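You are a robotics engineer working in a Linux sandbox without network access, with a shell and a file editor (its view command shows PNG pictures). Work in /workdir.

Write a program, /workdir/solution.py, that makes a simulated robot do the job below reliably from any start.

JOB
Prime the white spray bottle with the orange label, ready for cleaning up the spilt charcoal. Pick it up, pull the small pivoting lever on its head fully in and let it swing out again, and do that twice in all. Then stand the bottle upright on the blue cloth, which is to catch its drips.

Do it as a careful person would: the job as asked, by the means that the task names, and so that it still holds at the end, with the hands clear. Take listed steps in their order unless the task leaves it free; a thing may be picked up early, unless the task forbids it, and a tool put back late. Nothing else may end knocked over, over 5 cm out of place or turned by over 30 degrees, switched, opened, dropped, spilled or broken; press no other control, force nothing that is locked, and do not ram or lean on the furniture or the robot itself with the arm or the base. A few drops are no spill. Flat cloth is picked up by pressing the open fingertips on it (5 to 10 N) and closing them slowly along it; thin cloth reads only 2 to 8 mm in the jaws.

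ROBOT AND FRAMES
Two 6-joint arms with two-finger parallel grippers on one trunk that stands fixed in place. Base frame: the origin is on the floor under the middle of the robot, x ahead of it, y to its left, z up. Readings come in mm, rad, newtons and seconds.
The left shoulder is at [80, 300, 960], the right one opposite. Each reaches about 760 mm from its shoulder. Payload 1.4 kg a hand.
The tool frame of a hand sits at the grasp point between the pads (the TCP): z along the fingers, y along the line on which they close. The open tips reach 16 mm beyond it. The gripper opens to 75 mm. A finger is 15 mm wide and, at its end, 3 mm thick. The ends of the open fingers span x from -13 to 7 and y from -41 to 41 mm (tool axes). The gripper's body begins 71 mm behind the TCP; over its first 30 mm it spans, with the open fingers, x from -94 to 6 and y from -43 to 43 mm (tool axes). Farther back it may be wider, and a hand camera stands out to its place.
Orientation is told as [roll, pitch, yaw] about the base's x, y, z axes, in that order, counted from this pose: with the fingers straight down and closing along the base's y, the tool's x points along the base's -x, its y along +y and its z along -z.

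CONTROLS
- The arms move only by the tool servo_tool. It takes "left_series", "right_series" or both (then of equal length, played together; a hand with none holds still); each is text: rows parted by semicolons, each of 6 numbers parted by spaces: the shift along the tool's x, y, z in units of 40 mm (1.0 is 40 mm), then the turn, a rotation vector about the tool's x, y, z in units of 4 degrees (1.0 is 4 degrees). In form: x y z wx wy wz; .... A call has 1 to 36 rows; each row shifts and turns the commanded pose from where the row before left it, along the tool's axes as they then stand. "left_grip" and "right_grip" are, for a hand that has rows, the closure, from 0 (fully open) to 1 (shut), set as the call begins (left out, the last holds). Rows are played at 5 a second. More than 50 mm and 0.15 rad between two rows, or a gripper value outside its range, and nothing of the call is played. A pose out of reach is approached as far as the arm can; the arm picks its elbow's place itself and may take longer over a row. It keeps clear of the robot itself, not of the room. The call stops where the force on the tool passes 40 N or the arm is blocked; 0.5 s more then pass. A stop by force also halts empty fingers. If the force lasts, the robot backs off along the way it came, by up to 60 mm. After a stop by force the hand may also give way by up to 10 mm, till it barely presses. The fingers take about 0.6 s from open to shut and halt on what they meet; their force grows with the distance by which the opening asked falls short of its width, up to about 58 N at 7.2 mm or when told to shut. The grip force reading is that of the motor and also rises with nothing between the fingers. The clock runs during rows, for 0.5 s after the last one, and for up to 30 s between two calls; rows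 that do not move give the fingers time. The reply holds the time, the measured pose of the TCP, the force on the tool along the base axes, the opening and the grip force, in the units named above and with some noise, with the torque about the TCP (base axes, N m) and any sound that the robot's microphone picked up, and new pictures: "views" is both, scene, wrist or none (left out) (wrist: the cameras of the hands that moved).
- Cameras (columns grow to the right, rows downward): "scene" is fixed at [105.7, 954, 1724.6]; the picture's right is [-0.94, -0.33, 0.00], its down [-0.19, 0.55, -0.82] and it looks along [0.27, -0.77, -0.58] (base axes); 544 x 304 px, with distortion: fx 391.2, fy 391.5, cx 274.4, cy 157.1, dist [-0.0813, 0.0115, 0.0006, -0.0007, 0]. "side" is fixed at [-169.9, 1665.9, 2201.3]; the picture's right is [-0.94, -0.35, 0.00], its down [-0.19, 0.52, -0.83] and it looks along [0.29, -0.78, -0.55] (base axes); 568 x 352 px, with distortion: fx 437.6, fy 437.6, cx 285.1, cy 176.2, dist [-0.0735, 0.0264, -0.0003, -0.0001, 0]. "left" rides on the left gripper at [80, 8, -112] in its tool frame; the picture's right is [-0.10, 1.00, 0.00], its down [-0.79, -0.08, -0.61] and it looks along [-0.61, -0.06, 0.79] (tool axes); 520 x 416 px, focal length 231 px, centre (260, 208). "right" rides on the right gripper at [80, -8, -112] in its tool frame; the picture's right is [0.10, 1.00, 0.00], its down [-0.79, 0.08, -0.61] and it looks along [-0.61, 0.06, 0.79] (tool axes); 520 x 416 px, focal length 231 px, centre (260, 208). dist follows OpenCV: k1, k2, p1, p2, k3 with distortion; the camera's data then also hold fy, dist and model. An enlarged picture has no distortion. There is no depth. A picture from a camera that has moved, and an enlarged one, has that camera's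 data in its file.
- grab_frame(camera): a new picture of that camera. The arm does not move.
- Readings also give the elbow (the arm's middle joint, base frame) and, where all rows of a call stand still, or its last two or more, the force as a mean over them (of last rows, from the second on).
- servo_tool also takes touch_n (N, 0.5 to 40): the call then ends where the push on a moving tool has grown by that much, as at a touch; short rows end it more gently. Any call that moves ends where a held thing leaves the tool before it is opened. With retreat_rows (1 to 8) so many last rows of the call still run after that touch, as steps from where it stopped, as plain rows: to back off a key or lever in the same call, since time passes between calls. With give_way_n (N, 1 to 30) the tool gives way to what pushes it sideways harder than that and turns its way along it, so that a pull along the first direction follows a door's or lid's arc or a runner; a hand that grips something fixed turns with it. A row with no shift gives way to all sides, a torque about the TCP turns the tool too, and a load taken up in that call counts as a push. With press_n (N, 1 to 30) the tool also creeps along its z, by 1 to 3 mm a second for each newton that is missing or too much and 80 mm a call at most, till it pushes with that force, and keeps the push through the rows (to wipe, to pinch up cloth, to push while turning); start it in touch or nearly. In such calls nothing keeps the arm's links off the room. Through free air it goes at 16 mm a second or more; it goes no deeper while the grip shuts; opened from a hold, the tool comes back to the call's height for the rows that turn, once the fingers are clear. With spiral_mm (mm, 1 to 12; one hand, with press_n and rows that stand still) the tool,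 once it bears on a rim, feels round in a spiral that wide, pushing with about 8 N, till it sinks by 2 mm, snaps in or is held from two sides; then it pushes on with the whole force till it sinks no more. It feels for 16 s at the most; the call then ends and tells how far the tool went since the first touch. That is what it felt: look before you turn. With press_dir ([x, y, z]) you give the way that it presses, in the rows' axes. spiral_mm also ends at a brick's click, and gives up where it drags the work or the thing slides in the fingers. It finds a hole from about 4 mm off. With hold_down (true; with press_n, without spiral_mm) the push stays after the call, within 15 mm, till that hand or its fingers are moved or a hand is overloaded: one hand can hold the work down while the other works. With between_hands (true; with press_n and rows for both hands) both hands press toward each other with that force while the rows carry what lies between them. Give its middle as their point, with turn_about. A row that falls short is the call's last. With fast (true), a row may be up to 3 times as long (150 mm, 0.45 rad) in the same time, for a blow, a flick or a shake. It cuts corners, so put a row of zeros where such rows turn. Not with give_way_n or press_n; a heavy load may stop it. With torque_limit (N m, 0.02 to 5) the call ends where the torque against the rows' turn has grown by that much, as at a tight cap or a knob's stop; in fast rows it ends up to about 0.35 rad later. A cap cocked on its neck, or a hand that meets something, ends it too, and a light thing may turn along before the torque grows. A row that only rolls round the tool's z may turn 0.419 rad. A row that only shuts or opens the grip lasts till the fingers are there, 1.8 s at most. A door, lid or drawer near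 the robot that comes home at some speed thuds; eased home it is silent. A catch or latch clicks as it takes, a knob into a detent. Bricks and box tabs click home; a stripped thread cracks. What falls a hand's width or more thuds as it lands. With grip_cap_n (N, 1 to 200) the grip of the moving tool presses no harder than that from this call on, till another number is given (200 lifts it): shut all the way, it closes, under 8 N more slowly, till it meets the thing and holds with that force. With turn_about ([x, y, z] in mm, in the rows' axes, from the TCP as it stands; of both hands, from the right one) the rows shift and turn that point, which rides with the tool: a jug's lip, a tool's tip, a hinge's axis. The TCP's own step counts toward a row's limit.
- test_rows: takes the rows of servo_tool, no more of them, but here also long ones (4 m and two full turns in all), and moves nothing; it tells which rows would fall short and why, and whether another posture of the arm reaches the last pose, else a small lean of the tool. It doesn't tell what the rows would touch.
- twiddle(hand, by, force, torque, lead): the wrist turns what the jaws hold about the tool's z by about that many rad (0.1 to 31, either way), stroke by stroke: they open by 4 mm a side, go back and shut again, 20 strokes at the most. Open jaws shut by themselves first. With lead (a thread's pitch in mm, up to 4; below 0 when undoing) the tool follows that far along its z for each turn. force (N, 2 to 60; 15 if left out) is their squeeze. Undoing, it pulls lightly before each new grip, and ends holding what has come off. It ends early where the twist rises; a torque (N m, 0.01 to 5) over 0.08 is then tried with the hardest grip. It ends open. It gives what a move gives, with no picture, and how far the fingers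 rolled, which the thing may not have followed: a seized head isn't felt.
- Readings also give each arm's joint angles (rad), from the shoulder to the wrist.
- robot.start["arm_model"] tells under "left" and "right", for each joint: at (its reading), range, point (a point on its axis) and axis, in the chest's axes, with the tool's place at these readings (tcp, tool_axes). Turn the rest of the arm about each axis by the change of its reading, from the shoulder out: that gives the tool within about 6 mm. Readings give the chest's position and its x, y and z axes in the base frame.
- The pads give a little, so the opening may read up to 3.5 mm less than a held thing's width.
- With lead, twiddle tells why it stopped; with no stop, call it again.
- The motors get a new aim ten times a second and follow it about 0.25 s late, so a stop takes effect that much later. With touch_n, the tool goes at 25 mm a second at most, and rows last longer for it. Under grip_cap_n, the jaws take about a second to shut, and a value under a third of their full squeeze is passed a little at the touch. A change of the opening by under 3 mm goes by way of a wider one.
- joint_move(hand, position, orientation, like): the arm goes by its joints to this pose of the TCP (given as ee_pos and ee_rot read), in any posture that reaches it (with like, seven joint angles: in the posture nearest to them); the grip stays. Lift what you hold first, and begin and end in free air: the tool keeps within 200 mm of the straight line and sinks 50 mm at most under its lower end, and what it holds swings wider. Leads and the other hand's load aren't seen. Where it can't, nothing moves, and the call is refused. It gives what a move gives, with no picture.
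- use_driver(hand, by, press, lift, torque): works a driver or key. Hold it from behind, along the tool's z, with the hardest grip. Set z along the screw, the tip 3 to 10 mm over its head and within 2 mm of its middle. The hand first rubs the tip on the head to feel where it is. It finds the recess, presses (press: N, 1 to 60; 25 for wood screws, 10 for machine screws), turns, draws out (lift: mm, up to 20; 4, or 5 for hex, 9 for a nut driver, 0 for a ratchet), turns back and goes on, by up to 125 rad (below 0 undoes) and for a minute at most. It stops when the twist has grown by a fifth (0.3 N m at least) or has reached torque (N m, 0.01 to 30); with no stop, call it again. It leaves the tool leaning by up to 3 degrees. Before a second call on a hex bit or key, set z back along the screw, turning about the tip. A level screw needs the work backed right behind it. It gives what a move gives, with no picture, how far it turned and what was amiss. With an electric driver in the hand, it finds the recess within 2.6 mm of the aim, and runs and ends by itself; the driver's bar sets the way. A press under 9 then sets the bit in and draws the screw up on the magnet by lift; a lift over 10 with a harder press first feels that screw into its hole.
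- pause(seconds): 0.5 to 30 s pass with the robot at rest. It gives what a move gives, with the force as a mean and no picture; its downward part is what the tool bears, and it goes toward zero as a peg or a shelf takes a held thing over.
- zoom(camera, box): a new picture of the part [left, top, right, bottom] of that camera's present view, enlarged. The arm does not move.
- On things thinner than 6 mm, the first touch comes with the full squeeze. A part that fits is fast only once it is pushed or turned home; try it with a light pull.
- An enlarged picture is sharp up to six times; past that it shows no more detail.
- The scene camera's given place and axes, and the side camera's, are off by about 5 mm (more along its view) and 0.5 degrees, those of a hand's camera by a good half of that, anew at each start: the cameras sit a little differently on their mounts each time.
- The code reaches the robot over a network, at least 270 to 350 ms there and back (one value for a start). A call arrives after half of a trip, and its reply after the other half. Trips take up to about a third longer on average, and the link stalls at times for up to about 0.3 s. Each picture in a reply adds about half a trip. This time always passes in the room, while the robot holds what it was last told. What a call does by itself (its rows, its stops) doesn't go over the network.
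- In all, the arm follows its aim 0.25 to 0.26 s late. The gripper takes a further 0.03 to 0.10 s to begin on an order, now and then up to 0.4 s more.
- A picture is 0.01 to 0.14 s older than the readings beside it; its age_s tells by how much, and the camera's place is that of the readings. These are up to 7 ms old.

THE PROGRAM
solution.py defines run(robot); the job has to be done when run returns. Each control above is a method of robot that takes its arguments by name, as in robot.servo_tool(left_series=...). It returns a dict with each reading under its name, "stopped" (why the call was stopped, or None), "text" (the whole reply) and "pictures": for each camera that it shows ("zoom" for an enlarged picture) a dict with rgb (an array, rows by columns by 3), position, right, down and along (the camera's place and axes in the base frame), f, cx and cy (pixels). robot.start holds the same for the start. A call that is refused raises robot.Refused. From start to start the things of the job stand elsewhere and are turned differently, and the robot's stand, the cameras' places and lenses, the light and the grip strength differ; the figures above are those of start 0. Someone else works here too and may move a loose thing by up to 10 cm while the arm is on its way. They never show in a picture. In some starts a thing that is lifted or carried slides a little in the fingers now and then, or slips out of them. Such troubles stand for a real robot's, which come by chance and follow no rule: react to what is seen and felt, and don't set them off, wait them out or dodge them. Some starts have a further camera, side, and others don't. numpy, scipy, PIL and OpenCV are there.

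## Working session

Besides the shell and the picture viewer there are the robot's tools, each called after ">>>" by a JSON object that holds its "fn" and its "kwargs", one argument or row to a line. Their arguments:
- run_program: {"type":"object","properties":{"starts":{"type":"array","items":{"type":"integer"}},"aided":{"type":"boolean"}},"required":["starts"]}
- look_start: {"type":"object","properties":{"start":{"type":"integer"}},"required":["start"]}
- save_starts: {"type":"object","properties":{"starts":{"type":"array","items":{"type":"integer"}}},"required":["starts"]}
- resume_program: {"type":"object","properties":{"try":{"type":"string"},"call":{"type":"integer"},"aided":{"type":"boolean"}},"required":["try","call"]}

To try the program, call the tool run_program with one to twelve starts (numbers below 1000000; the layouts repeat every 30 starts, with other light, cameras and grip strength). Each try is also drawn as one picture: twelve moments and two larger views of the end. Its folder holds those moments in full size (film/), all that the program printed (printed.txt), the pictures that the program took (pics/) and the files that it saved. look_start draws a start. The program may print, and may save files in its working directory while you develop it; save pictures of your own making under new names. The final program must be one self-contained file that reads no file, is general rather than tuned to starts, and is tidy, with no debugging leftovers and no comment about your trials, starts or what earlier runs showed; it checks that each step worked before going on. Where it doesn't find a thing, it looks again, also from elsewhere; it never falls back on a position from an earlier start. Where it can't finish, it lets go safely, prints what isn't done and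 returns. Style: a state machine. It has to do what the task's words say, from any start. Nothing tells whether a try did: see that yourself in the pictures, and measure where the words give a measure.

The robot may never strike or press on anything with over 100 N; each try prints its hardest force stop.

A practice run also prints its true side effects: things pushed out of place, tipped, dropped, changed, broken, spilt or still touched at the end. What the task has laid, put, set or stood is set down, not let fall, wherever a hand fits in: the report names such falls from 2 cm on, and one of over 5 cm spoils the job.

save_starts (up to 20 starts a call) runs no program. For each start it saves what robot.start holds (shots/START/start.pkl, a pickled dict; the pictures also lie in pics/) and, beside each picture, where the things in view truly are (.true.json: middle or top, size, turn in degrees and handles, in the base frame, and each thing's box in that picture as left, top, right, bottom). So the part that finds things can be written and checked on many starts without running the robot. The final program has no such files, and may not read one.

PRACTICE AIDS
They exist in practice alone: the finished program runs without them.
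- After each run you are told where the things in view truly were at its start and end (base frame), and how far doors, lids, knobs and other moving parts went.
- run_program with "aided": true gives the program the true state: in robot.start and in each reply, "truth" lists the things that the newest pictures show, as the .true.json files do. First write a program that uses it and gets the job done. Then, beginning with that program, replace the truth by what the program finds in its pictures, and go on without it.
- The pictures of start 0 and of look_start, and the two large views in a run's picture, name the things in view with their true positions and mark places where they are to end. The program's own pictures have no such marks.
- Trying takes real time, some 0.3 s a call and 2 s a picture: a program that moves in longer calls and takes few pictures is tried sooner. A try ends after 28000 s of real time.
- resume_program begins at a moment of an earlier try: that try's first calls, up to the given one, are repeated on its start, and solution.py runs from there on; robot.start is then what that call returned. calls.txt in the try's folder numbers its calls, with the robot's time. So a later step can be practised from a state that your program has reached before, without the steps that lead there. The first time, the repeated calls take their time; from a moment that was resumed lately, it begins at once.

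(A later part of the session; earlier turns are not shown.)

```bash
cd /workdir && ls -la . src dev && cat dev/build.sh && cat src/a_head.py src/b_kin.py
```

```text
.:
total 88
drwxr-xr-x  8 agent agent  4096 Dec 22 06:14 .
drwxr-xr-x 22 root  root   4096 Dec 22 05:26 ..
drwxr-xr-x  2 agent agent  4096 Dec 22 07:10 dev
drwxr-xr-x  2 agent agent  4096 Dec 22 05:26 pics
drwxr-xr-x 36 agent agent  4096 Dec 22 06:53 runs
drwxr-xr-x 42 agent agent  4096 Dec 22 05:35 shots
-rw-r--r--  1 agent agent 53297 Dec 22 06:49 solution.py
drwxr-xr-x  2 agent agent  4096 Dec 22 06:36 src
drwxr-xr-x  3 agent agent  4096 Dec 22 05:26 start0

dev:
total 8700
drwxr-xr-x 2 agent agent    4096 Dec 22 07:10 .
drwxr-xr-x 8 agent agent    4096 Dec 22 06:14 ..
-rw-r--r-- 1 agent agent    1235 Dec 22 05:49 S.pkl
-rw-r--r-- 1 agent agent    2382 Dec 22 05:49 ba.py
-rwxr-xr-x 1 agent agent     251 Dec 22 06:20 build.sh
-rw-r--r-- 1 agent agent    1129 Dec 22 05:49 calib0.py
-rw-r--r-- 1 agent agent    1507 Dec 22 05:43 cover.py
-rw-r--r-- 1 agent agent    3258 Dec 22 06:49 debug.py
-rw-r--r-- 1 agent agent    2254 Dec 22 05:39 exp1_body.py
-rw-r--r-- 1 agent agent    2397 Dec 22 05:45 exp2_body.py
-rw-r--r-- 1 agent agent    3157 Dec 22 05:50 exp3_body.py
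-rw-r--r-- 1 agent agent    1045 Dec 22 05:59 exp4_body.py
-rw-r--r-- 1 agent agent    1505 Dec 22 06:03 exp5_body.py
-rw-r--r-- 1 agent agent    1697 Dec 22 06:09 exp6_body.py
-rw-r--r-- 1 agent agent    1281 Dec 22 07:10 fing.py
-rw-r--r-- 1 agent agent    2747 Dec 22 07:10 fing2.py
-rw-r--r-- 1 agent agent    3122 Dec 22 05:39 kin.py
-rw-r--r-- 1 agent agent    1950 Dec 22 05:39 kin_lib.py
-rw-r--r-- 1 agent agent     977 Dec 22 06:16 lib.py
-rw-r--r-- 1 agent agent 2495719 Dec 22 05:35 m0.png
-rw-r--r-- 1 agent agent 2603822 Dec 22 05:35 m12.png
-rw-r--r-- 1 agent agent 2526306 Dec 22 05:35 m24.png
-rw-r--r-- 1 agent agent     835 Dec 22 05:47 mont.py
-rw-r--r-- 1 agent agent    1150 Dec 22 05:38 rect.py
-rw-r--r-- 1 agent agent    1225 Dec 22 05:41 rect2.py
-rw-r--r-- 1 agent agent    1049 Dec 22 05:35 summ.py
-rw-r--r-- 1 agent agent    1925 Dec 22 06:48 summ2.py
-rw-r--r-- 1 agent agent     485 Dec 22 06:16 t_find.py
-rw-r--r-- 1 agent agent     668 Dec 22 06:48 t_fric.py
-rw-r--r-- 1 agent agent    1963 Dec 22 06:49 t_plan.py
-rw-r--r-- 1 agent agent     773 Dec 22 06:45 t_sights.py
-rw-r--r-- 1 agent agent    1412 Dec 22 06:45 t_track.py
-rw-r--r-- 1 agent agent     639 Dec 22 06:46 t_worst.py
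-rw-r--r-- 1 agent agent 1127218 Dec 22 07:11 v.png
-rw-r--r-- 1 agent agent    6818 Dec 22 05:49 views.pkl
-rw-r--r-- 1 agent agent   10511 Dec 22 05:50 vis.py
-rw-r--r-- 1 agent agent    1510 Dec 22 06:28 x_block.py

src:
total 72
drwxr-xr-x 2 agent agent  4096 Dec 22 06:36 .
drwxr-xr-x 8 agent agent  4096 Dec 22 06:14 ..
-rw-r--r-- 1 agent agent  2186 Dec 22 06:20 a_head.py
-rw-r--r-- 1 agent agent  3900 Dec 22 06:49 b_kin.py
-rw-r--r-- 1 agent agent 18088 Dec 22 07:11 c_vis.py
-rw-r--r-- 1 agent agent  9124 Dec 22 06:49 d_plan.py
-rw-r--r-- 1 agent agent  5321 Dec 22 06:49 e_arm.py
-rw-r--r-- 1 agent agent 12897 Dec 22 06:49 f_job.py
#!/bin/bash
cd /workdir; cat src/*.py > solution.py
if [ "$1" != final ]; then cat dev/debug.py $1 >> solution.py; fi
python3 -m pyflakes solution.py 2>/dev/null | head; python3 -c "import ast;ast.parse(open('solution.py').read())"; wc -l solution.py
"""Prime the spray bottle and stand it on the cloth.

One hand lifts the bottle by its head. The other comes from the side and pinches lever and collar
together, twice. Then the bottle is stood on the cloth, by the other hand if the first cannot reach.
Lengths are in mm and angles in rad; a pose is a 4 x 4 matrix in the base frame. The bottle's own
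frame lies in the middle of its foot, with x along the nozzle and z up.
"""
import math
from collections import namedtuple
from enum import Enum, auto
from itertools import product

import cv2
import numpy as np
from numpy.linalg import inv, norm
from scipy.spatial.transform import Rotation

DEG = math.pi / 180
UP = np.array([0.0, 0.0, 1.0])
COUNTER = 910.0


# ---------------------------------------------------------------- poses

def rot(vector):
    return Rotation.from_rotvec(vector).as_matrix()


def rotvec(matrix):
    return Rotation.from_matrix(matrix).as_rotvec()


def rx(a):
    c, s = math.cos(a), math.sin(a)
    return np.array([[1, 0, 0], [0, c, -s], [0, s, c]])


def ry(a):
    c, s = math.cos(a), math.sin(a)
    return np.array([[c, 0, s], [0, 1, 0], [-s, 0, c]])


def rz(a):
    c, s = math.cos(a), math.sin(a)
    return np.array([[c, -s, 0], [s, c, 0], [0, 0, 1]])


def frame(place=(0, 0, 0), axes=np.eye(3)):
    pose = np.eye(4)
    pose[:3, :3], pose[:3, 3] = axes, place
    return pose


def apply(pose, points):
    return np.asarray(points) @ pose[:3, :3].T + pose[:3, 3]


def blend(a, b, share):
    turn = rotvec(a[:3, :3].T @ b[:3, :3])
    return frame(a[:3, 3] + share * (b[:3, 3] - a[:3, 3]), a[:3, :3] @ rot(share * turn))


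def apart(a, b):
    """Distance and angle between two poses."""
    cosine = (np.sum(a[:3, :3] * b[:3, :3]) - 1) / 2
    return norm(a[:3, 3] - b[:3, 3]), math.acos(min(1.0, max(-1.0, cosine)))


def heading(vector):
    return math.atan2(vector[1], vector[0])


def wrap(angle):
    return (angle + math.pi) % (2 * math.pi) - math.pi


FINGERS_DOWN = np.diag([-1.0, 1.0, -1.0])


def pointing(yaw, dip):
    """Tool axes with the fingers heading along yaw, dipping below level, the camera underneath."""
    return rz(yaw) @ ry(dip - math.pi / 2) @ FINGERS_DOWN


# ---------------------------------------------------------------- arm geometry

SIDES = {'left': 1, 'right': -1}
UPPER_ARM, FOREARM, WRIST_LINK, FOREARM_BEND = 264.0, 252.3, 74.3, 0.2401
WRIST_TO_TCP = np.array([43.9, 0, 165.7])
LIMITS = np.array([[-2.583, 3.019], [-1.536, 2.059], [FOREARM_BEND + 0.25, 3.054],
                   [-1.536, 1.536], [0.035, 3.107], [-2.059, 2.059]])
# How far each joint yields to the full bottle, in rad for each mm of lever.
YIELD = np.array([0, 0.098, 0.08, 0.72, 0.72, 0.72]) / 1000
# How far each joint trails its command for friction.
FRICTION = np.array([0.2, 0.5, 0.45, 0.45, 0.25, 0.25]) * DEG
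# Balls (x, y, z, radius in tool axes) round the open fingers, the gripper, its camera and the wrist.
HAND_BALLS = np.array([[-4, 36, 0, 18], [-4, -36, 0, 18], [-22, 46, -30, 30], [-22, -46, -30, 30],
                       [-62, 44, -62, 36], [-62, -44, -62, 36], [-20, 44, -66, 32], [-20, -44, -66, 32],
                       [-44, 0, -112, 56], [-44, 0, -166, 46], [-105, 0, -166, 46],
                       [40, 0, -135, 24], [95, 0, -128, 26]], float)


def mount(side):
    return np.array([60.0, 300.0 * side, 960.0])


def forward(side, q):
    """The tool's pose, and the places of shoulder, elbow and the two wrist joints."""
    plane, pitch = rz(-side * q[0]), q[1] + q[2] + q[3]
    angles = np.array([math.pi / 2, q[1], q[1] + q[2] - FOREARM_BEND, pitch])
    links = np.array([20, UPPER_ARM, FOREARM, WRIST_LINK])[:, None] * (
        np.outer(np.sin(angles), plane[:, 0]) + np.outer(np.cos(angles), UP))
    joints = mount(side) + np.cumsum(links, 0)
    axes = plane @ ry(pitch) @ rx(-side * (q[4] - math.pi / 2)) @ rz(-side * q[5])
    return frame(joints[3] + axes @ WRIST_TO_TCP, axes), joints


def inverse(side, pose):
    """The joint angles for a tool pose; the arm is left straight where it is too short."""
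    wrist = pose[:3, 3] - pose[:3, :3] @ WRIST_TO_TCP - mount(side)
    swing = heading(wrist)
    axes = rz(-swing) @ pose[:3, :3]
    pitch = (math.atan2(axes[0, 2], axes[2, 2]) + 1.2) % (2 * math.pi) - 1.2
    out = math.hypot(wrist[0], wrist[1]) - 20 - WRIST_LINK * math.sin(pitch)
    up = wrist[2] - WRIST_LINK * math.cos(pitch)
    cosine = (out ** 2 + up ** 2 - UPPER_ARM ** 2 - FOREARM ** 2) / (2 * UPPER_ARM * FOREARM)
    elbow = math.acos(min(1.0, max(-1.0, cosine)))
    shoulder = math.atan2(out, up) - math.atan2(FOREARM * math.sin(elbow), UPPER_ARM + FOREARM * math.cos(elbow))
    elbow += FOREARM_BEND
    return np.array([-side * swing, shoulder, elbow, pitch - shoulder - elbow,
                     math.pi / 2 + side * math.asin(min(1.0, max(-1.0, axes[1, 2]))),
                     -side * math.atan2(axes[1, 0], axes[1, 1])])


def margin(q):
    """How far the joints are from their nearest limit."""
    return min((q - LIMITS[:, 0]).min(), (LIMITS[:, 1] - q).min())


def sag(side, q):
    """How far the joints yield to the bottle hanging at the TCP, and the angle by which that tips the tool."""
    pose, joints = forward(side, q)
    across = rz(-side * q[0])[:, 1]
    wrist = np.cross(joints[3] - joints[2], across) / WRIST_LINK
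    axes = np.array([UP, across, across, across, side * wrist, -side * pose[:3, 2]])
    bend = -YIELD * np.cross(axes, pose[:3, 3] - joints[[0, 0, 1, 2, 3, 3]])[:, 2]
    return bend, norm(bend @ axes)


def balls(side, q):
    """Balls (x, y, z, radius) round the whole arm."""
    pose, joints = forward(side, q)
    share = np.array([0, 0.25, 0.5, 0.75])[:, None]
    links = np.vstack([a + share * (b - a) for a, b in zip(joints[:2], joints[1:3])] + [joints[2]])
    return np.vstack([np.c_[links, np.full(len(links), 44)], np.c_[apply(pose, HAND_BALLS[:, :3]), HAND_BALLS[:, 3]]])


def gap(these, those):
    """The least distance between two sets of balls."""
    return (norm(these[:, None, :3] - those[:, :3], axis=2) - these[:, 3:] - those[:, 3]).min()
```

```bash
cd /workdir && cat src/c_vis.py
```

```text
# ---------------------------------------------------------------- pictures

class Picture:
    """A camera's picture with its geometry, and maps (0 to 1) of what looks orange, white and blue."""

    def __init__(self, data):
        self.eye = np.array(data['position'], float)
        u, _, v = np.linalg.svd(np.array([data['right'], data['down'], data['along']], float))
        self.axes = u @ v
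        self.focal = np.array([data['f'], data.get('fy', data['f'])], float)
        self.centre = np.array([data['cx'], data['cy']], float) - 0.5
        self.distortion = np.array(data.get('dist', [0, 0]), float)[:2]
        colour = cv2.GaussianBlur(np.asarray(data['rgb'], np.float32)[..., :3], (0, 0), 0.7)
        self.tone = 20 * np.sqrt(colour + 5)
        self.size = np.array(colour.shape[1::-1])
        r, g, b = np.moveaxis(colour, 2, 0)
        warmth = (r - b) / (r + b + 8)
        self.orange = (ramp(warmth, 0.36, 0.56) * ramp((r - g) / (r + g + 8), 0.14, 0.24)
                       * ramp(r, 12, 26) * ramp((g - b) / (g + 8), 0, 0.15))
        self.white = ramp(np.abs(warmth), 0.22, 0.10) * ramp(g, 70, 150)
        self.blue = ramp(warmth, -0.08, -0.22) * ramp(b, 25, 45)

    def depth(self, points):
        return (points - self.eye) @ self.axes[2]

    def stretch(self, xy):
        r2 = np.minimum((xy ** 2).sum(-1, keepdims=True), 1.0)
        return 1 + self.distortion[0] * r2 + self.distortion[1] * r2 * r2

    def project(self, points):
        local = (points - self.eye) @ self.axes.T
        xy = local[..., :2] / np.maximum(local[..., 2:], 1.0)
        return self.centre + self.focal * xy * self.stretch(xy)

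    def ray(self, pixels):
        xy = seen = (np.asarray(pixels, float) - self.centre) / self.focal
        for _ in range(4):
            xy = seen / self.stretch(xy)
        return np.concatenate([xy, np.ones_like(xy[..., :1])], -1) @ self.axes

    def at_height(self, pixels, z):
        ray = self.ray(pixels)
        return self.eye + ray * (z - self.eye[2]) / np.where(np.abs(ray[..., 2:]) < 1e-3, 1e-3, ray[..., 2:])

    def inside(self, pixels, border=0):
        return np.all((pixels >= border) & (pixels <= self.size - 1 - border), -1)


def ramp(values, zero, one):
    return np.clip((values - zero) / (one - zero), 0, 1)


def sample(image, pixels):
    pixels = pixels.astype(np.float32)
    return cv2.remap(image, pixels[..., 0], pixels[..., 1], cv2.INTER_LINEAR, borderMode=cv2.BORDER_REPLICATE)


# The outline that an open finger shows its hand's camera (tool axes), and the points to test on each stretch of it.
FINGER_OUTLINE = np.array([[4.8, 63.0, -51.9], [4.8, 45.6, -9.9], [4.8, 40.8, 17.0],
                           [3.2, 37.5, 15.0], [-8.0, 37.5, 12.8], [-38.6, 37.5, -31.7]])
FINGER_TESTS = (12, 12, 1, 5, 14)


def camera_offset(picture, tool):
    """How far a hand's camera sits from its given place (tool axes), judged by where it shows the dark open fingers."""
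    points, normals = [], []
    for side in (1, -1):
        corners = apply(tool, FINGER_OUTLINE * [1, side, 1])
        for a, b, count in zip(corners, corners[1:], FINGER_TESTS):
            right, down = picture.project(b) - picture.project(a)
            points += [a + (k + 0.5) / count * (b - a) for k in range(count)]
            normals += [side * np.array([-down, right]) / math.hypot(right, down)] * count
    light, best = picture.tone.max(2), np.zeros(3)
    for step, width in ((1.0, 2.0), (0.25, 1.0)):
        shifts = best + step * np.array(list(product(range(-8, 9), repeat=3))) * [1, 1, 2] @ picture.axes
        pixels, out = picture.project(np.array(points) - shifts[:, None]), width * np.array(normals)
        scores = np.tanh((sample(light, pixels + out) - sample(light, pixels - out)) / 40).mean(1)
        best = shifts[scores.argmax()]
    return best @ tool[:3, :3] if scores.max() > 0.4 else np.zeros(3)


def within_work_area(place):
    return 300 < place[0] < 920 and -520 < place[1] < 420


class Cloth:
    """As much of the cloth as was seen: a convex outline on the counter."""

    def __init__(self, points):
        self.outline = cv2.convexHull(points)
        middle, sides, _ = cv2.minAreaRect(self.outline)
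        self.middle, self.near_edge = np.array(middle), float(points[:, 0].min())
        self.plausible = min(sides) > 130 and max(sides) < 400
        self.whole = min(sides) > 0.88 * max(sides) and cv2.contourArea(self.outline) > 0.85 * sides[0] * sides[1]

    def depths(self, bottle):
        """How far inside the outline the rim of a standing bottle's foot lies, point by point."""
        foot = apply(bottle, ring(*SECTIONS[0])[::4])
        return [cv2.pointPolygonTest(self.outline, (float(x), float(y)), True) for x, y, _ in foot]

    def room(self, bottle):
        return min(self.depths(bottle))

    def overlap(self, bottle):
        return max(self.depths(bottle))


def find_cloth(pictures):
    """The blue patch on the counter, from all these pictures together."""
    patches = []
    for picture in pictures:
        mask = (picture.blue > 0.5).astype(np.uint8)
        for contour in cv2.findContours(mask, cv2.RETR_EXTERNAL, cv2.CHAIN_APPROX_SIMPLE)[0]:
            points = picture.at_height(contour[:, 0], COUNTER + 5)
            patch = points[:, :2].astype(np.float32)
            if (3000 < cv2.contourArea(patch) < 150000 and within_work_area(points.mean(0))
                    and picture.depth(points).min() > 0):
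                patches.append(patch)
    cloth = Cloth(np.vstack(patches)) if patches else None
    return cloth if cloth and cloth.plausible else None


# ---------------------------------------------------------------- the bottle's shape, matched to pictures

BACKGROUND, WHITE, ORANGE, LABEL = range(4)
HALF_THICKNESS = 29.2
COLLAR_PLACE = np.array([0.0, 0.0, 218.0])
LABEL_PLACE = np.array([0.0, 0.0, 55.0])
Part = namedtuple('Part', 'colour points')


def ring(z, half_width, half_thickness, squareness=2.0):
    angles = np.linspace(0, 2 * math.pi, 32, endpoint=False)
    circle = np.c_[np.cos(angles), np.sin(angles)]
    return np.c_[np.sign(circle) * np.abs(circle) ** (2 / squareness) * [half_width, half_thickness], np.full(32, z)]


def turned(colour, low, high):
    return Part(colour, np.vstack([ring(*low), ring(*high)]))


def slab(colour, half_thickness, outline):
    return Part(colour, np.array([(x, y, z) for x, z in outline for y in (-half_thickness, half_thickness)], float))


SECTIONS = [(0, 48, 25, 2.5), (6, 52.5, 27.1, 2.5), (55, 52.7, HALF_THICKNESS, 2.5), (100, 52.7, HALF_THICKNESS, 2.5),
            (115, 48.9, 27.5, 2.5), (130, 41.5, 24.5, 2.5), (150, 30.4, 20.8, 2.25), (172, 18.4, 16.5),
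            (186, 13.4, 13.4), (209.4, 13.7, 13.7)]
BODY = [turned(LABEL if low[0] < 100 else WHITE, low, high) for low, high in zip(SECTIONS, SECTIONS[1:])]
COLLAR = [turned(ORANGE, (209.4, 16.2, 16.2), (226.8, 16.2, 16.2)), turned(ORANGE, (226.8, 10.6, 10.6), (239.8, 10.6, 10.6))]
HEAD = slab(WHITE, 11.1, [(43.6, 270.1), (-23.2, 267), (-31.6, 259), (-37, 239.8), (12, 239.8), (43.6, 250.3)])
TAIL = slab(WHITE, 11.1, [(-37, 239.8), (-39.2, 232.1), (-32.9, 227), (-16, 239.8)])
NOZZLE = slab(ORANGE, 7.1, [(43.6, 252.7), (57.6, 252.7), (57.6, 267.5), (43.6, 267.5)])
LEVER = [slab(ORANGE, 5.9, [(30.9, 246.1), (39.3, 248.9), (46.5, 221.9), (39.5, 221.9)]),
         slab(ORANGE, 5.9, [(39.5, 221.9), (46.5, 221.9), (43.7, 202), (38.2, 202)])]
BOTTLE_BALLS = np.array([[x, 0, z, 38] for x in (-24, 24) for z in (20, 65, 110)]
                        + [[0, 0, 155, 32], [0, 0, 200, 24], [-18, 0, 248, 28], [34, 0, 252, 26], [40, 0, 215, 18]], float)


def far_to_near(eye):
    """The bottle's convex parts in the order in which they hide each other from this place in its frame."""
    def stacked(parts):
        return sorted(parts, key=lambda part: -abs(part.points[:, 2].mean() - eye[2]))
    column = stacked(BODY[-1:] + COLLAR)
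    if abs(eye[0]) < 17:
        middle = LEVER + [TAIL] + column
    else:
        middle = [TAIL] + column + LEVER if eye[0] > 0 else LEVER + column + [TAIL]
    top = [HEAD, NOZZLE] if eye[0] > 44 else [NOZZLE, HEAD]
    low = stacked(BODY[:-1])
    if eye[2] > 244:
        return low + middle + top
    return top + low + middle if eye[2] > 186 else top + middle + low


Outline = namedtuple('Outline', 'colour points pixels depths')


def outlines(picture, pose):
    found = []
    for part in far_to_near(apply(inv(pose), picture.eye)):
        world = apply(pose, part.points)
        depths = picture.depth(world)
        if depths.min() > 12:
            pixels = picture.project(world)
            hull = cv2.convexHull(pixels.astype(np.float32), clockwise=False, returnPoints=False)[:, 0]
            found.append(Outline(part.colour, part.points[hull], pixels[hull], depths[hull]))
    return found


def paint(lines, values, size, origin=0, scale=1.0):
    canvas = np.zeros(size[::-1], np.uint8)
    for line, value in zip(lines, values):
        corners = np.round(np.clip((line.pixels - origin) * scale, -3e4, 3e4) * 16).astype(np.int32)
        cv2.fillConvexPoly(canvas, corners, int(value), shift=4)
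    return canvas


def slide(picture, pose, window):
    """Shift the bottle across the view, by up to window, to where its colours fit best: (score, pose)."""
    lines = outlines(picture, pose)
    collar = apply(pose, COLLAR_PLACE)
    if not lines or picture.depth(collar) < 30:
        return -1.0, pose
    per_mm = picture.focal[0] / picture.depth(collar)
    scale = min(1.0, 0.5 / per_mm)
    pixels, middle = np.vstack([line.pixels for line in lines]), picture.project(collar)
    low = np.maximum(pixels.min(0), middle - 230 * per_mm) - 8 * per_mm
    high = np.minimum(pixels.max(0), middle + 230 * per_mm) + 8 * per_mm
    size, play = np.maximum(np.ceil((high - low) * scale).astype(int), 1), int(window * per_mm * scale) + 1
    template = paint(lines, [line.colour for line in lines], size, low, scale)
    orange, white = template == ORANGE, template == WHITE
    if orange.sum() < 3 or white.sum() < 3:
        return -1.0, pose

    def near(mask, distance):
        width = 2 * max(1, round(distance * per_mm * scale)) + 1
        return cv2.dilate(mask.astype(np.uint8), np.ones((width, width), np.uint8)) > 0

    def correlate(image, kernel):
        warp = np.c_[np.eye(2) / scale, low - play / scale]
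        crop = cv2.warpAffine(image, warp, tuple(size + 2 * play), flags=cv2.INTER_LINEAR | cv2.WARP_INVERSE_MAP)
        return cv2.matchTemplate(crop, kernel.astype(np.float32), cv2.TM_CCORR)

    round_orange = near(orange, 8) & ~orange & (template != LABEL)
    round_white = near(white, 6) & (template == BACKGROUND)
    scores = (correlate(picture.orange, (1.0 * orange - round_orange) / orange.sum())
              + 0.5 * correlate(picture.white, white / white.sum() - round_white / max(round_white.sum(), 1)))
    _, score, _, at = cv2.minMaxLoc(scores)
    ray = picture.ray(middle + (np.array(at) - play) / scale)
    return score, frame(picture.eye + ray * picture.depth(collar) - collar) @ pose


def visible_edges(picture, pose, spacing=3.0):
    """Points on the bottle's visible edges, their normals in the picture, and the side that is orange."""
    lines = outlines(picture, pose)
    owners = paint(lines, range(1, len(lines) + 1), picture.size)
    colours = np.array([BACKGROUND] + [line.colour for line in lines])
    found = [np.zeros((0, 6))]
    for number, line in enumerate(lines, 1):
        steps = np.roll(line.pixels, -1, 0) - line.pixels
        lengths = norm(steps, axis=1) + 1e-9
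        ends = np.r_[0, np.cumsum(lengths)]
        run = np.arange(spacing / 2, min(ends[-1], 6000), spacing)
        edge = np.searchsorted(ends, run) - 1
        share = ((run - ends[edge]) / lengths[edge])[:, None]
        pixels, normals = line.pixels[edge] + share * steps[edge], steps[edge, ::-1] * [1, -1] / lengths[edge, None]
        keep = picture.inside(pixels, 4)
        edge, share, pixels, normals = edge[keep], share[keep], pixels[keep], normals[keep]
        inner, outer = (owners[tuple(np.round(pixels + out * normals).astype(int).T[::-1])] for out in (-1.5, 2.0))
        beyond = colours[outer]
        keep = ((inner == number) & (outer < number) & (beyond != line.colour) & (beyond != LABEL)
                & ((line.colour != LABEL) | (beyond == BACKGROUND)))
        first, second = line.depths[edge, None], np.roll(line.depths, -1)[edge, None]
        share = share * first / (share * first + (1 - share) * second)
        points = line.points[edge] + share * (np.roll(line.points, -1, 0) - line.points)[edge]
        found.append(np.c_[points, normals, float(line.colour == ORANGE) - (beyond == ORANGE)][keep])
    found = np.vstack(found)
    return found[:, :3], found[:, 3:5], found[:, 5]


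def nearest_edges(picture, pixels, normals, orange_side, reach):
    """Along each normal, the offset and strength of the likeliest edge within reach pixels."""
    offsets = np.arange(-reach - 2, reach + 2.01, 0.5)
    across = pixels[:, None] + offsets[None, :, None] * normals[:, None]
    tone, orange = sample(picture.tone, across), sample(picture.orange, across)
    step, light, side = norm(tone[:, 5:-3] - tone[:, 3:-5], axis=2), tone.max(2), orange_side[:, None]
    plausible = np.where(side != 0, ramp(side * (orange[:, :-8] - orange[:, 8:]), 0, 0.67),
                         ramp(light[:, :-8], 105, 140) * ramp(light[:, 8:], 85, 125))
    peak = np.zeros_like(step, bool)
    peak[:, 1:-1] = (step[:, 1:-1] >= step[:, :-2]) & (step[:, 1:-1] > step[:, 2:])
    strength, offsets = peak * plausible * step / (step + 10), offsets[4:-4]
    best = np.clip(np.argmax(strength * np.exp(-0.5 * (offsets / reach) ** 2), 1), 1, len(offsets) - 2)
    each = np.arange(len(best))
    before, at, after = (step[each, best + k] for k in (-1, 0, 1))
    fraction = np.clip((before - after) / np.minimum(before - 2 * at + after, -1e-6), -1, 1)
    return offsets[best] + 0.25 * fraction, strength[each, best]


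Sighting = namedtuple('Sighting', 'support pose')


def refine(picture, guess, doubt, reaches=(8, 8, 6, 4, 3, 2, 2)):
    """Fit the bottle's edges to the picture's. doubt is the guess's spread: three shifts, three turns.

    The support is the share of the edges that were found, with the orange ones counting double.
    """
    pose, stiffness = guess, 1 / np.array(doubt, float) ** 2
    for reach in reaches:
        points, normals, side = visible_edges(picture, pose)
        if len(points) < 20:
            return Sighting(0.0, guess)
        pixels = picture.project(apply(pose, points))
        offsets, strength = nearest_edges(picture, pixels, normals, side, reach)
        goals = pixels + offsets[:, None] * normals
        for _ in range(3):
            collar, world = apply(pose, COLLAR_PLACE), apply(pose, points)
            pixels = picture.project(world)
            misses = ((goals - pixels) * normals).sum(1)
            slopes = np.stack([((picture.project(world + step) - pixels) * normals).sum(1) * 100
                               for step in np.eye(3) / 100], 1)
            slopes = np.c_[slopes, np.cross(world - collar, slopes)]
            weights = strength ** 2 * np.where(side != 0, 1.0, 0.5) / (1 + (misses / (0.35 * reach)) ** 2)
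            drift = np.r_[apply(guess, COLLAR_PLACE) - collar, rotvec(guess[:3, :3] @ pose[:3, :3].T)]
            change = np.linalg.solve(slopes.T @ (slopes * weights[:, None]) + np.diag(stiffness),
                                     slopes.T @ (weights * misses) + stiffness * drift)
            pose = frame(collar + change[:3], rot(change[3:])) @ frame(-collar) @ pose
    hit = (np.abs(misses) < 1.3) & (strength > 0.25)
    orange, white = (hit[kind].sum() / max(kind.sum(), 15) for kind in (side != 0, side == 0))
    return Sighting((2 * orange + white) / 3, pose)


def track(picture, guess, window, doubt, yaws=(0,)):
    """The best fit near a guess: up to window across the view, a little along it, turned by these yaws."""
    collar = apply(guess, COLLAR_PLACE)
    along = (collar - picture.eye) * min(0.1, window / norm(collar - picture.eye))
    fits = []
    for yaw in yaws:
        tries = [slide(picture, frame(collar + k * along, rz(yaw)) @ frame(-collar) @ guess, window) for k in (-1, 0, 1)]
        tries.sort(key=lambda tried: -tried[0])
        fits += [refine(picture, pose, doubt) for _, pose in tries[:2]]
    return max(fits, key=lambda seen: seen.support - 0.3 * apart(seen.pose, guess)[1])


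# How the bottle can rest on the counter: its axes, and the height of its foot's middle.
STANDING = [(np.eye(3), 0.0)]
LYING = [(rx(face * math.pi / 2), HALF_THICKNESS) for face in (1, -1)]


def is_upright(pose):
    return pose[2, 2] > math.cos(25 * DEG)


def search(picture, stances, near=None):
    """Look for the bottle resting on the counter wherever the picture shows orange."""
    _, _, stats, spots = cv2.connectedComponentsWithStats((picture.orange > 0.4).astype(np.uint8))
    spots = spots[1:][np.argsort(-stats[1:, cv2.CC_STAT_AREA])]
    tries = []
    for (axes, height), anchor in product(stances, (COLLAR_PLACE, LABEL_PLACE)):
        places = []
        for place in picture.at_height(spots, COUNTER + height + (axes @ anchor)[2]):
            if (within_work_area(place) and picture.depth(place) > 50 and len(places) < 5
                    and all(norm(place - other) > 40 for other in places)):
                places.append(place)
        for place, yaw in product(places, np.arange(0, 360, 20) * DEG):
            score, pose = slide(picture, frame(place, rz(yaw) @ axes) @ frame(-anchor), 50)
            collar = apply(pose, COLLAR_PLACE)
            rested = picture.at_height(picture.project(collar), collar[2] + COUNTER + height - pose[2, 3])
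            tries.append((score, frame(rested - collar) @ pose))
    tries.sort(key=lambda tried: -tried[0])
    fits = [refine(picture, pose, (30, 30, 8, 0.02, 0.02, 0.3), (4, 3, 3, 2, 2)) for _, pose in tries[:8]]
    return max(fits, key=lambda seen: seen.support, default=Sighting(0.0, None))
```

```bash
cd /workdir && cat src/d_plan.py src/e_arm.py
```

```text
# ---------------------------------------------------------------- planning

# An arm counts as blocked if a call ends with the tool 0.3 rad off its command. So the bottle is held at
# rest only where the sag leaves room for the joints' friction; on the way it may be more.
MOST_SAG_AT_REST = 13 * DEG
CARRY_HEIGHT = 45.0
PUMP_HEIGHT = 62.0
STANDOFF = 120.0
MAST_BALLS = np.array([[-40 + 18 * k, 0, 950 + 100 * k, 75] for k in range(8)], float)


def home(side):
    return frame((320, 310 * side, 1150), pointing(0, 10 * DEG))


def aside(side):
    return frame((250, 470 * side, 1150), pointing(35 * DEG * side, 10 * DEG))


def backed(pose, distance):
    """The tool's pose drawn back along its fingers."""
    return pose @ frame((0, 0, -distance))


def raised(pose, height):
    return frame(height * UP) @ pose


def at_height(pose, z):
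    return raised(pose, z - pose[2, 3])


def head_grip(from_nozzle, skew):
    """The tool's pose in the bottle's frame with the head between the fingers, which lie along it but for skew."""
    pivot, tcp = (14, 2) if from_nozzle else (-5, 5)
    return frame((pivot, 0, 251), rz(skew)) @ frame((tcp - pivot, 0, 0), pointing(math.pi * from_nozzle, 6 * DEG))


def lever_grip(face):
    """The tool's pose in the bottle's frame for pinching lever and collar, coming at this face (1 or -1).

    The fingers slope up, so that their broad backs pass under the head and under the other hand.
    """
    return frame((16.5, 3 * face, 204), pointing(-face * math.pi / 2, -23 * DEG))


def ease(side, poses):
    """The least joint margin over these tool poses."""
    return min(margin(inverse(side, pose)) for pose in poses)


def can_bear(side, pose, least_margin=0.12):
    q = inverse(side, pose)
    return margin(q) > least_margin and margin(q - sag(side, q)[0]) > least_margin - 0.06


def can_carry(side, start, end):
    return all(can_bear(side, blend(start, end, share), 0.07) for share in np.linspace(0.125, 1, 8))


def turned_about(pose, place, yaw):
    """The pose moved level to this place (x, y) and turned about the vertical to this yaw."""
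    return frame((*place, pose[2, 3]), rz(yaw - heading(pose[:, 2])) @ pose[:3, :3])


def carry_options(hand, places, yaws=np.arange(-100, 101, 10) * DEG):
    return [turned_about(hand, place, yaw) for place, yaw in product(places, yaws)]


def grid(low, high, step):
    return [np.array(place) for place in product(*(np.arange(a, b + 1, step) for a, b in zip(low, high)))]


def effort(start, end):
    distance, angle = apart(start, end)
    return distance + 100 * angle


def plan_placing(side, hand, in_hand, cloth, from_here=True):
    """The carrying pose over the cloth, as near its middle as the arm can bear the bottle."""
    places = [place for place in grid(cloth.middle - 60, cloth.middle + 60, 12) if norm(place - cloth.middle) < 56]
    options = carry_options(hand, places)
    options.sort(key=lambda pose: 8 * norm(pose[:2, 3] - cloth.middle) + 100 * apart(hand, pose)[1])
    for pose in options:
        low = raised(pose, -CARRY_HEIGHT)
        if (can_bear(side, pose) and cloth.room(pose @ in_hand) > 25 and ease(side, (low, backed(low, STANDOFF))) > 0.08
                and (not from_here or can_carry(side, hand, pose))):
            return pose
    return None


def plan_pick(bottle, cloth, pumped):
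    """The hand and grip with which to take the standing bottle, best one that can also set it on the cloth."""
    options = []
    for name, side in SIDES.items():
        grips = []
        for from_nozzle, skew in product((False, True), np.arange(-40, 41, 5) * DEG):
            grip = head_grip(from_nozzle, skew)
            hand = bottle @ grip
            slack = ease(side, (hand, backed(hand, STANDOFF), raised(hand, 8)))
            if slack > 0.08:
                grips.append((abs(skew) / DEG + 100 * max(0.0, 0.3 - slack), from_nozzle, skew))
        if grips:
            cost, from_nozzle, skew = min(grips)
            straight = head_grip(from_nozzle, 0)
            places = plan_placing(side, raised(bottle @ straight, CARRY_HEIGHT), inv(straight), cloth, from_here=False) is not None
            options.append((cost + (0 if places else 100 if pumped else 20), name, from_nozzle, skew))
    return min(options)[1:] if options else None


def plan_lift_off(side, hand):
    """The pose to which to raise the bottle: straight up, or drawn in and turned as the arm's reach requires."""
    inward = (mount(side) - hand[:3, 3])[:2]
    places = [hand[:2, 3] + distance * inward / norm(inward) for distance in range(0, 81, 10)]
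    options = carry_options(raised(hand, CARRY_HEIGHT), places, heading(hand[:, 2]) + np.arange(-30, 31, 5) * DEG)
    options.sort(key=lambda pose: effort(hand, pose))
    return next((pose for pose in options if can_bear(side, pose, 0.1)), None)


def clear_counter(cloth):
    """Places on the counter, between the bottle's side of it and the cloth's middle."""
    return grid((cloth.near_edge + 5, cloth.middle[1] - 260), (cloth.middle[0] + 40, cloth.middle[1]), 20)


def brink(pose, cloth):
    """A cost for having the bottle near the counter's front edge or the sink."""
    return 4 * max(0.0, cloth.near_edge + 60 - pose[0, 3]) + 2 * max(0.0, -80 - pose[1, 3])


def lever_line(bottle, face, distance):
    """The pinching hand's pose at this distance on its level way in."""
    return bottle @ frame((0, face * distance, 0)) @ lever_grip(face)


def plan_holding(side, hand, in_hand, cloth, to_pump):
    """A pose on the way to the cloth at which to hold the bottle, and the face at which the other hand can pump."""
    options = []
    for pose in carry_options(raised(hand, to_pump * (PUMP_HEIGHT - CARRY_HEIGHT)), clear_counter(cloth)):
        if can_bear(side, pose, 0.15) and sag(side, inverse(side, pose))[1] < MOST_SAG_AT_REST:
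            way = effort(hand, pose) + norm(pose[:2, 3] - cloth.middle) + brink(pose, cloth)
            for face in (1, -1):
                slack = ease(-side, [lever_line(pose @ in_hand, face, distance) for distance in (0, STANDOFF)])
                if slack > 0.08 or not to_pump:
                    options.append((way + to_pump * 1500 * max(0.0, 0.3 - slack), face, pose))
    options.sort(key=lambda option: option[0])
    for _, face, pose in options:
        links = balls(side, inverse(side, pose))[:-len(HAND_BALLS)]
        other = balls(-side, inverse(-side, lever_line(pose @ in_hand, face, 0)))
        if (gap(links, other) > 20 or not to_pump) and can_carry(side, hand, pose):
            return pose, face
    return None


def plan_handover(side, hand, in_hand, cloth):
    """A carrying pose from which to set the bottle down where the other hand can take it."""
    options = []
    for pose in carry_options(hand, clear_counter(cloth)):
        low = raised(pose, -CARRY_HEIGHT)
        bottle = low @ in_hand
        astride = cloth.room(bottle) < 15 and cloth.overlap(bottle) > -15
        if not astride and can_bear(side, pose) and ease(side, (low, backed(low, STANDOFF))) > 0.08:
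            for from_nozzle in (False, True):
                other = bottle @ head_grip(from_nozzle, 0)
                slack = ease(-side, (other, backed(other, STANDOFF), raised(other, CARRY_HEIGHT)))
                if slack > 0.15:
                    options.append((effort(hand, pose) + brink(pose, cloth) + 1500 * max(0.0, 0.4 - slack), pose))
    options.sort(key=lambda option: option[0])
    return next((pose for _, pose in options if can_carry(side, hand, pose)), None)


def clearance(side, q, obstacles):
    """How far the arm stays from these balls, the counter, the things at its back and the cupboard over it."""
    own = balls(side, q)
    x, z, radius = own[:, 0], own[:, 2], own[:, 3]
    over_counter = np.maximum(z - COUNTER, 300 - x) - radius
    over_things = np.maximum(z - COUNTER - 100, 680 - x) - radius
    under_cupboard = np.maximum(COUNTER + 500 - z, 600 - x) - radius
    return min(gap(own, obstacles), over_counter.min(), over_things.min(), under_cupboard.min())


def plan_route(side, start, end, obstacles):
    """Joint angles at the corners of a free way from start to end."""
    needed = min(25.0, clearance(side, start, obstacles) - 3, clearance(side, end, obstacles) - 3)

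    def free(a, b):
        steps = int(np.abs(b - a).max() / 0.05) + 2
        return all(clearance(side, q, obstacles) > needed for q in np.linspace(a, b, steps)[1:])

    if free(start, end):
        return [start, end]
    rest = inverse(side, home(side))
    draws = np.random.default_rng(0).normal(0, 0.4, (300, 6))
    corners = [rest] + [q for q in np.vstack([(start + end) / 2 + draws[:150], rest + draws[150:]]) if margin(q) > 0.1]
    corners.sort(key=lambda q: norm(q - start) + norm(q - end))
    corners = [q for q in corners if clearance(side, q, obstacles) > needed]
    first = [q for q in corners if free(start, q)]
    for q in first:
        if free(q, end):
            return [start, q, end]
    last = [q for q in corners if free(end, q)]
    return next(([start, a, b, end] for a, b in product(first[:15], last[:15]) if free(a, b)), None)


# ---------------------------------------------------------------- moving the arms

MOST_ROWS = 36


class Setback(Exception):
    """A step did not work; the job goes on from a fresh look."""


class Rig:
    """The robot with its latest readings."""

    def __init__(self, robot):
        self.robot, self.readings = robot, robot.start
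        self.arms = {name: Arm(self, name) for name in SIDES}

    def servo(self, **arguments):
        try:
            self.readings = self.robot.servo_tool(**arguments)
        except self.robot.Refused as refusal:
            raise Setback(f'a move was refused ({refusal})')
        if self.readings['stopped']:
            # After a stop the robot commands both arms to where they are, so neither bears a load any more.
            for arm in self.arms.values():
                arm.aim = arm.goal = None
            raise Setback(self.readings['stopped'])

    def picture(self, camera):
        return Picture(self.robot.grab_frame(camera=camera)['pictures'][camera])

    def close_up(self, camera, view, place, radius):
        """An enlarged picture of what lies within radius of this place, as far as it is in the view."""
        half = radius * view.focal[0] / view.depth(place)
        middle = view.project(place)
        box = np.r_[np.maximum(middle - half, 0), np.minimum(middle + half, view.size)]
        return Picture(self.robot.zoom(camera=camera, box=[int(v) for v in box])['pictures']['zoom'])


class Arm:
    """One arm. Its joints are soft: to hold the bottle at a goal, it is commanded beyond that by their sag."""

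    def __init__(self, rig, name):
        self.rig, self.name, self.side = rig, name, SIDES[name]
        self.aim = self.goal = None
        self.load = 0.0

    @property
    def pose(self):
        roll, pitch, yaw = self.rig.readings[self.name + '_ee_rot']
        return frame(self.rig.readings[self.name + '_ee_pos'], rz(yaw) @ ry(pitch) @ rx(roll) @ FINGERS_DOWN)

    @property
    def joints(self):
        return inverse(self.side, self.pose)

    @property
    def opening(self):
        return self.rig.readings[self.name + '_opening']

    def commanded(self):
        """The pose that the arm was last told to take."""
        if self.aim is None:
            self.aim = self.pose
        return self.aim

    def play(self, poses):
        """Command these poses in turn, one row for each."""
        steps = [inv(a) @ b for a, b in zip([self.commanded()] + poses, poses)]
        rows = [' '.join(f'{v:.5f}' for v in np.r_[step[:3, 3] / 40, rotvec(step[:3, :3]) / (4 * DEG)]) for step in steps]
        self.aim = poses[-1]
        for first in range(0, len(rows), MOST_ROWS):
            self.rig.servo(**{self.name + '_series': '; '.join(rows[first:first + MOST_ROWS])})

    def set_opening(self, opening):
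        self.rig.servo(**{self.name + '_series': '; '.join(['0 0 0 0 0 0'] * 4), self.name + '_grip': 1 - opening / 75})

    def line(self, target, step=15.0):
        """Move the empty hand straight to the target, each joint commanded beyond it by as much as it will trail."""
        start, wanted = self.commanded(), inverse(self.side, target)
        change, lead = wanted - self.joints, inverse(self.side, start) - self.joints
        way = np.sign(change)
        lead = np.where(np.abs(change) > 0.1 * DEG, way * np.clip(way * lead, FRICTION, 4 * FRICTION), lead)
        end = forward(self.side, wanted + lead)[0]
        distance, angle = apart(start, end)
        count = int(max(distance / step, angle / 0.08)) + 1
        self.play([blend(start, end, share) for share in np.linspace(0, 1, count + 1)[1:]])

    def travel(self, target, obstacles):
        """Move the empty hand to the target by its joints, round the obstacles."""
        route = plan_route(self.side, inverse(self.side, self.commanded()), inverse(self.side, target), obstacles)
        if route is None:
            raise Setback(f'no free way for the {self.name} arm')
        poses = []
        for start, end in zip(route, route[1:]):
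            fine = [forward(self.side, q)[0] for q in np.linspace(start, end, 41)]
            distance, angle = np.max([apart(a, b) for a, b in zip(fine, fine[1:])], 0) * 40
            count = int(max(distance / 40, angle / 0.13, np.abs(end - start).max() / 0.13)) + 1
            poses += [forward(self.side, q)[0] for q in np.linspace(start, end, count + 1)[1:]]
            poses.append(poses[-1])
        self.play(poses)

    def bear(self, *legs):
        """Move the holding hand in one call. Each leg is (goal, share of the weight borne there, mm a row)."""
        ends = [(self.goal, self.load)] + [leg[:2] for leg in legs]
        lengths = np.array([(effort(a, b) + 50 * abs(now - then)) / leg[2]
                            for (a, then), (b, now), leg in zip(ends, ends[1:], legs)])
        counts = (lengths * min(1.0, (MOST_ROWS - len(legs)) / max(lengths.sum(), 1.0))).astype(int) + 1
        poses = []
        for (a, then), (b, now), count in zip(ends, ends[1:], counts):
            for share in np.linspace(0, 1, count + 1)[1:]:
                q = inverse(self.side, blend(a, b, share))
                poses.append(forward(self.side, q - (then + share * (now - then)) * sag(self.side, q)[0])[0])
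        self.goal, self.load = ends[-1]
        self.play(poses)
```

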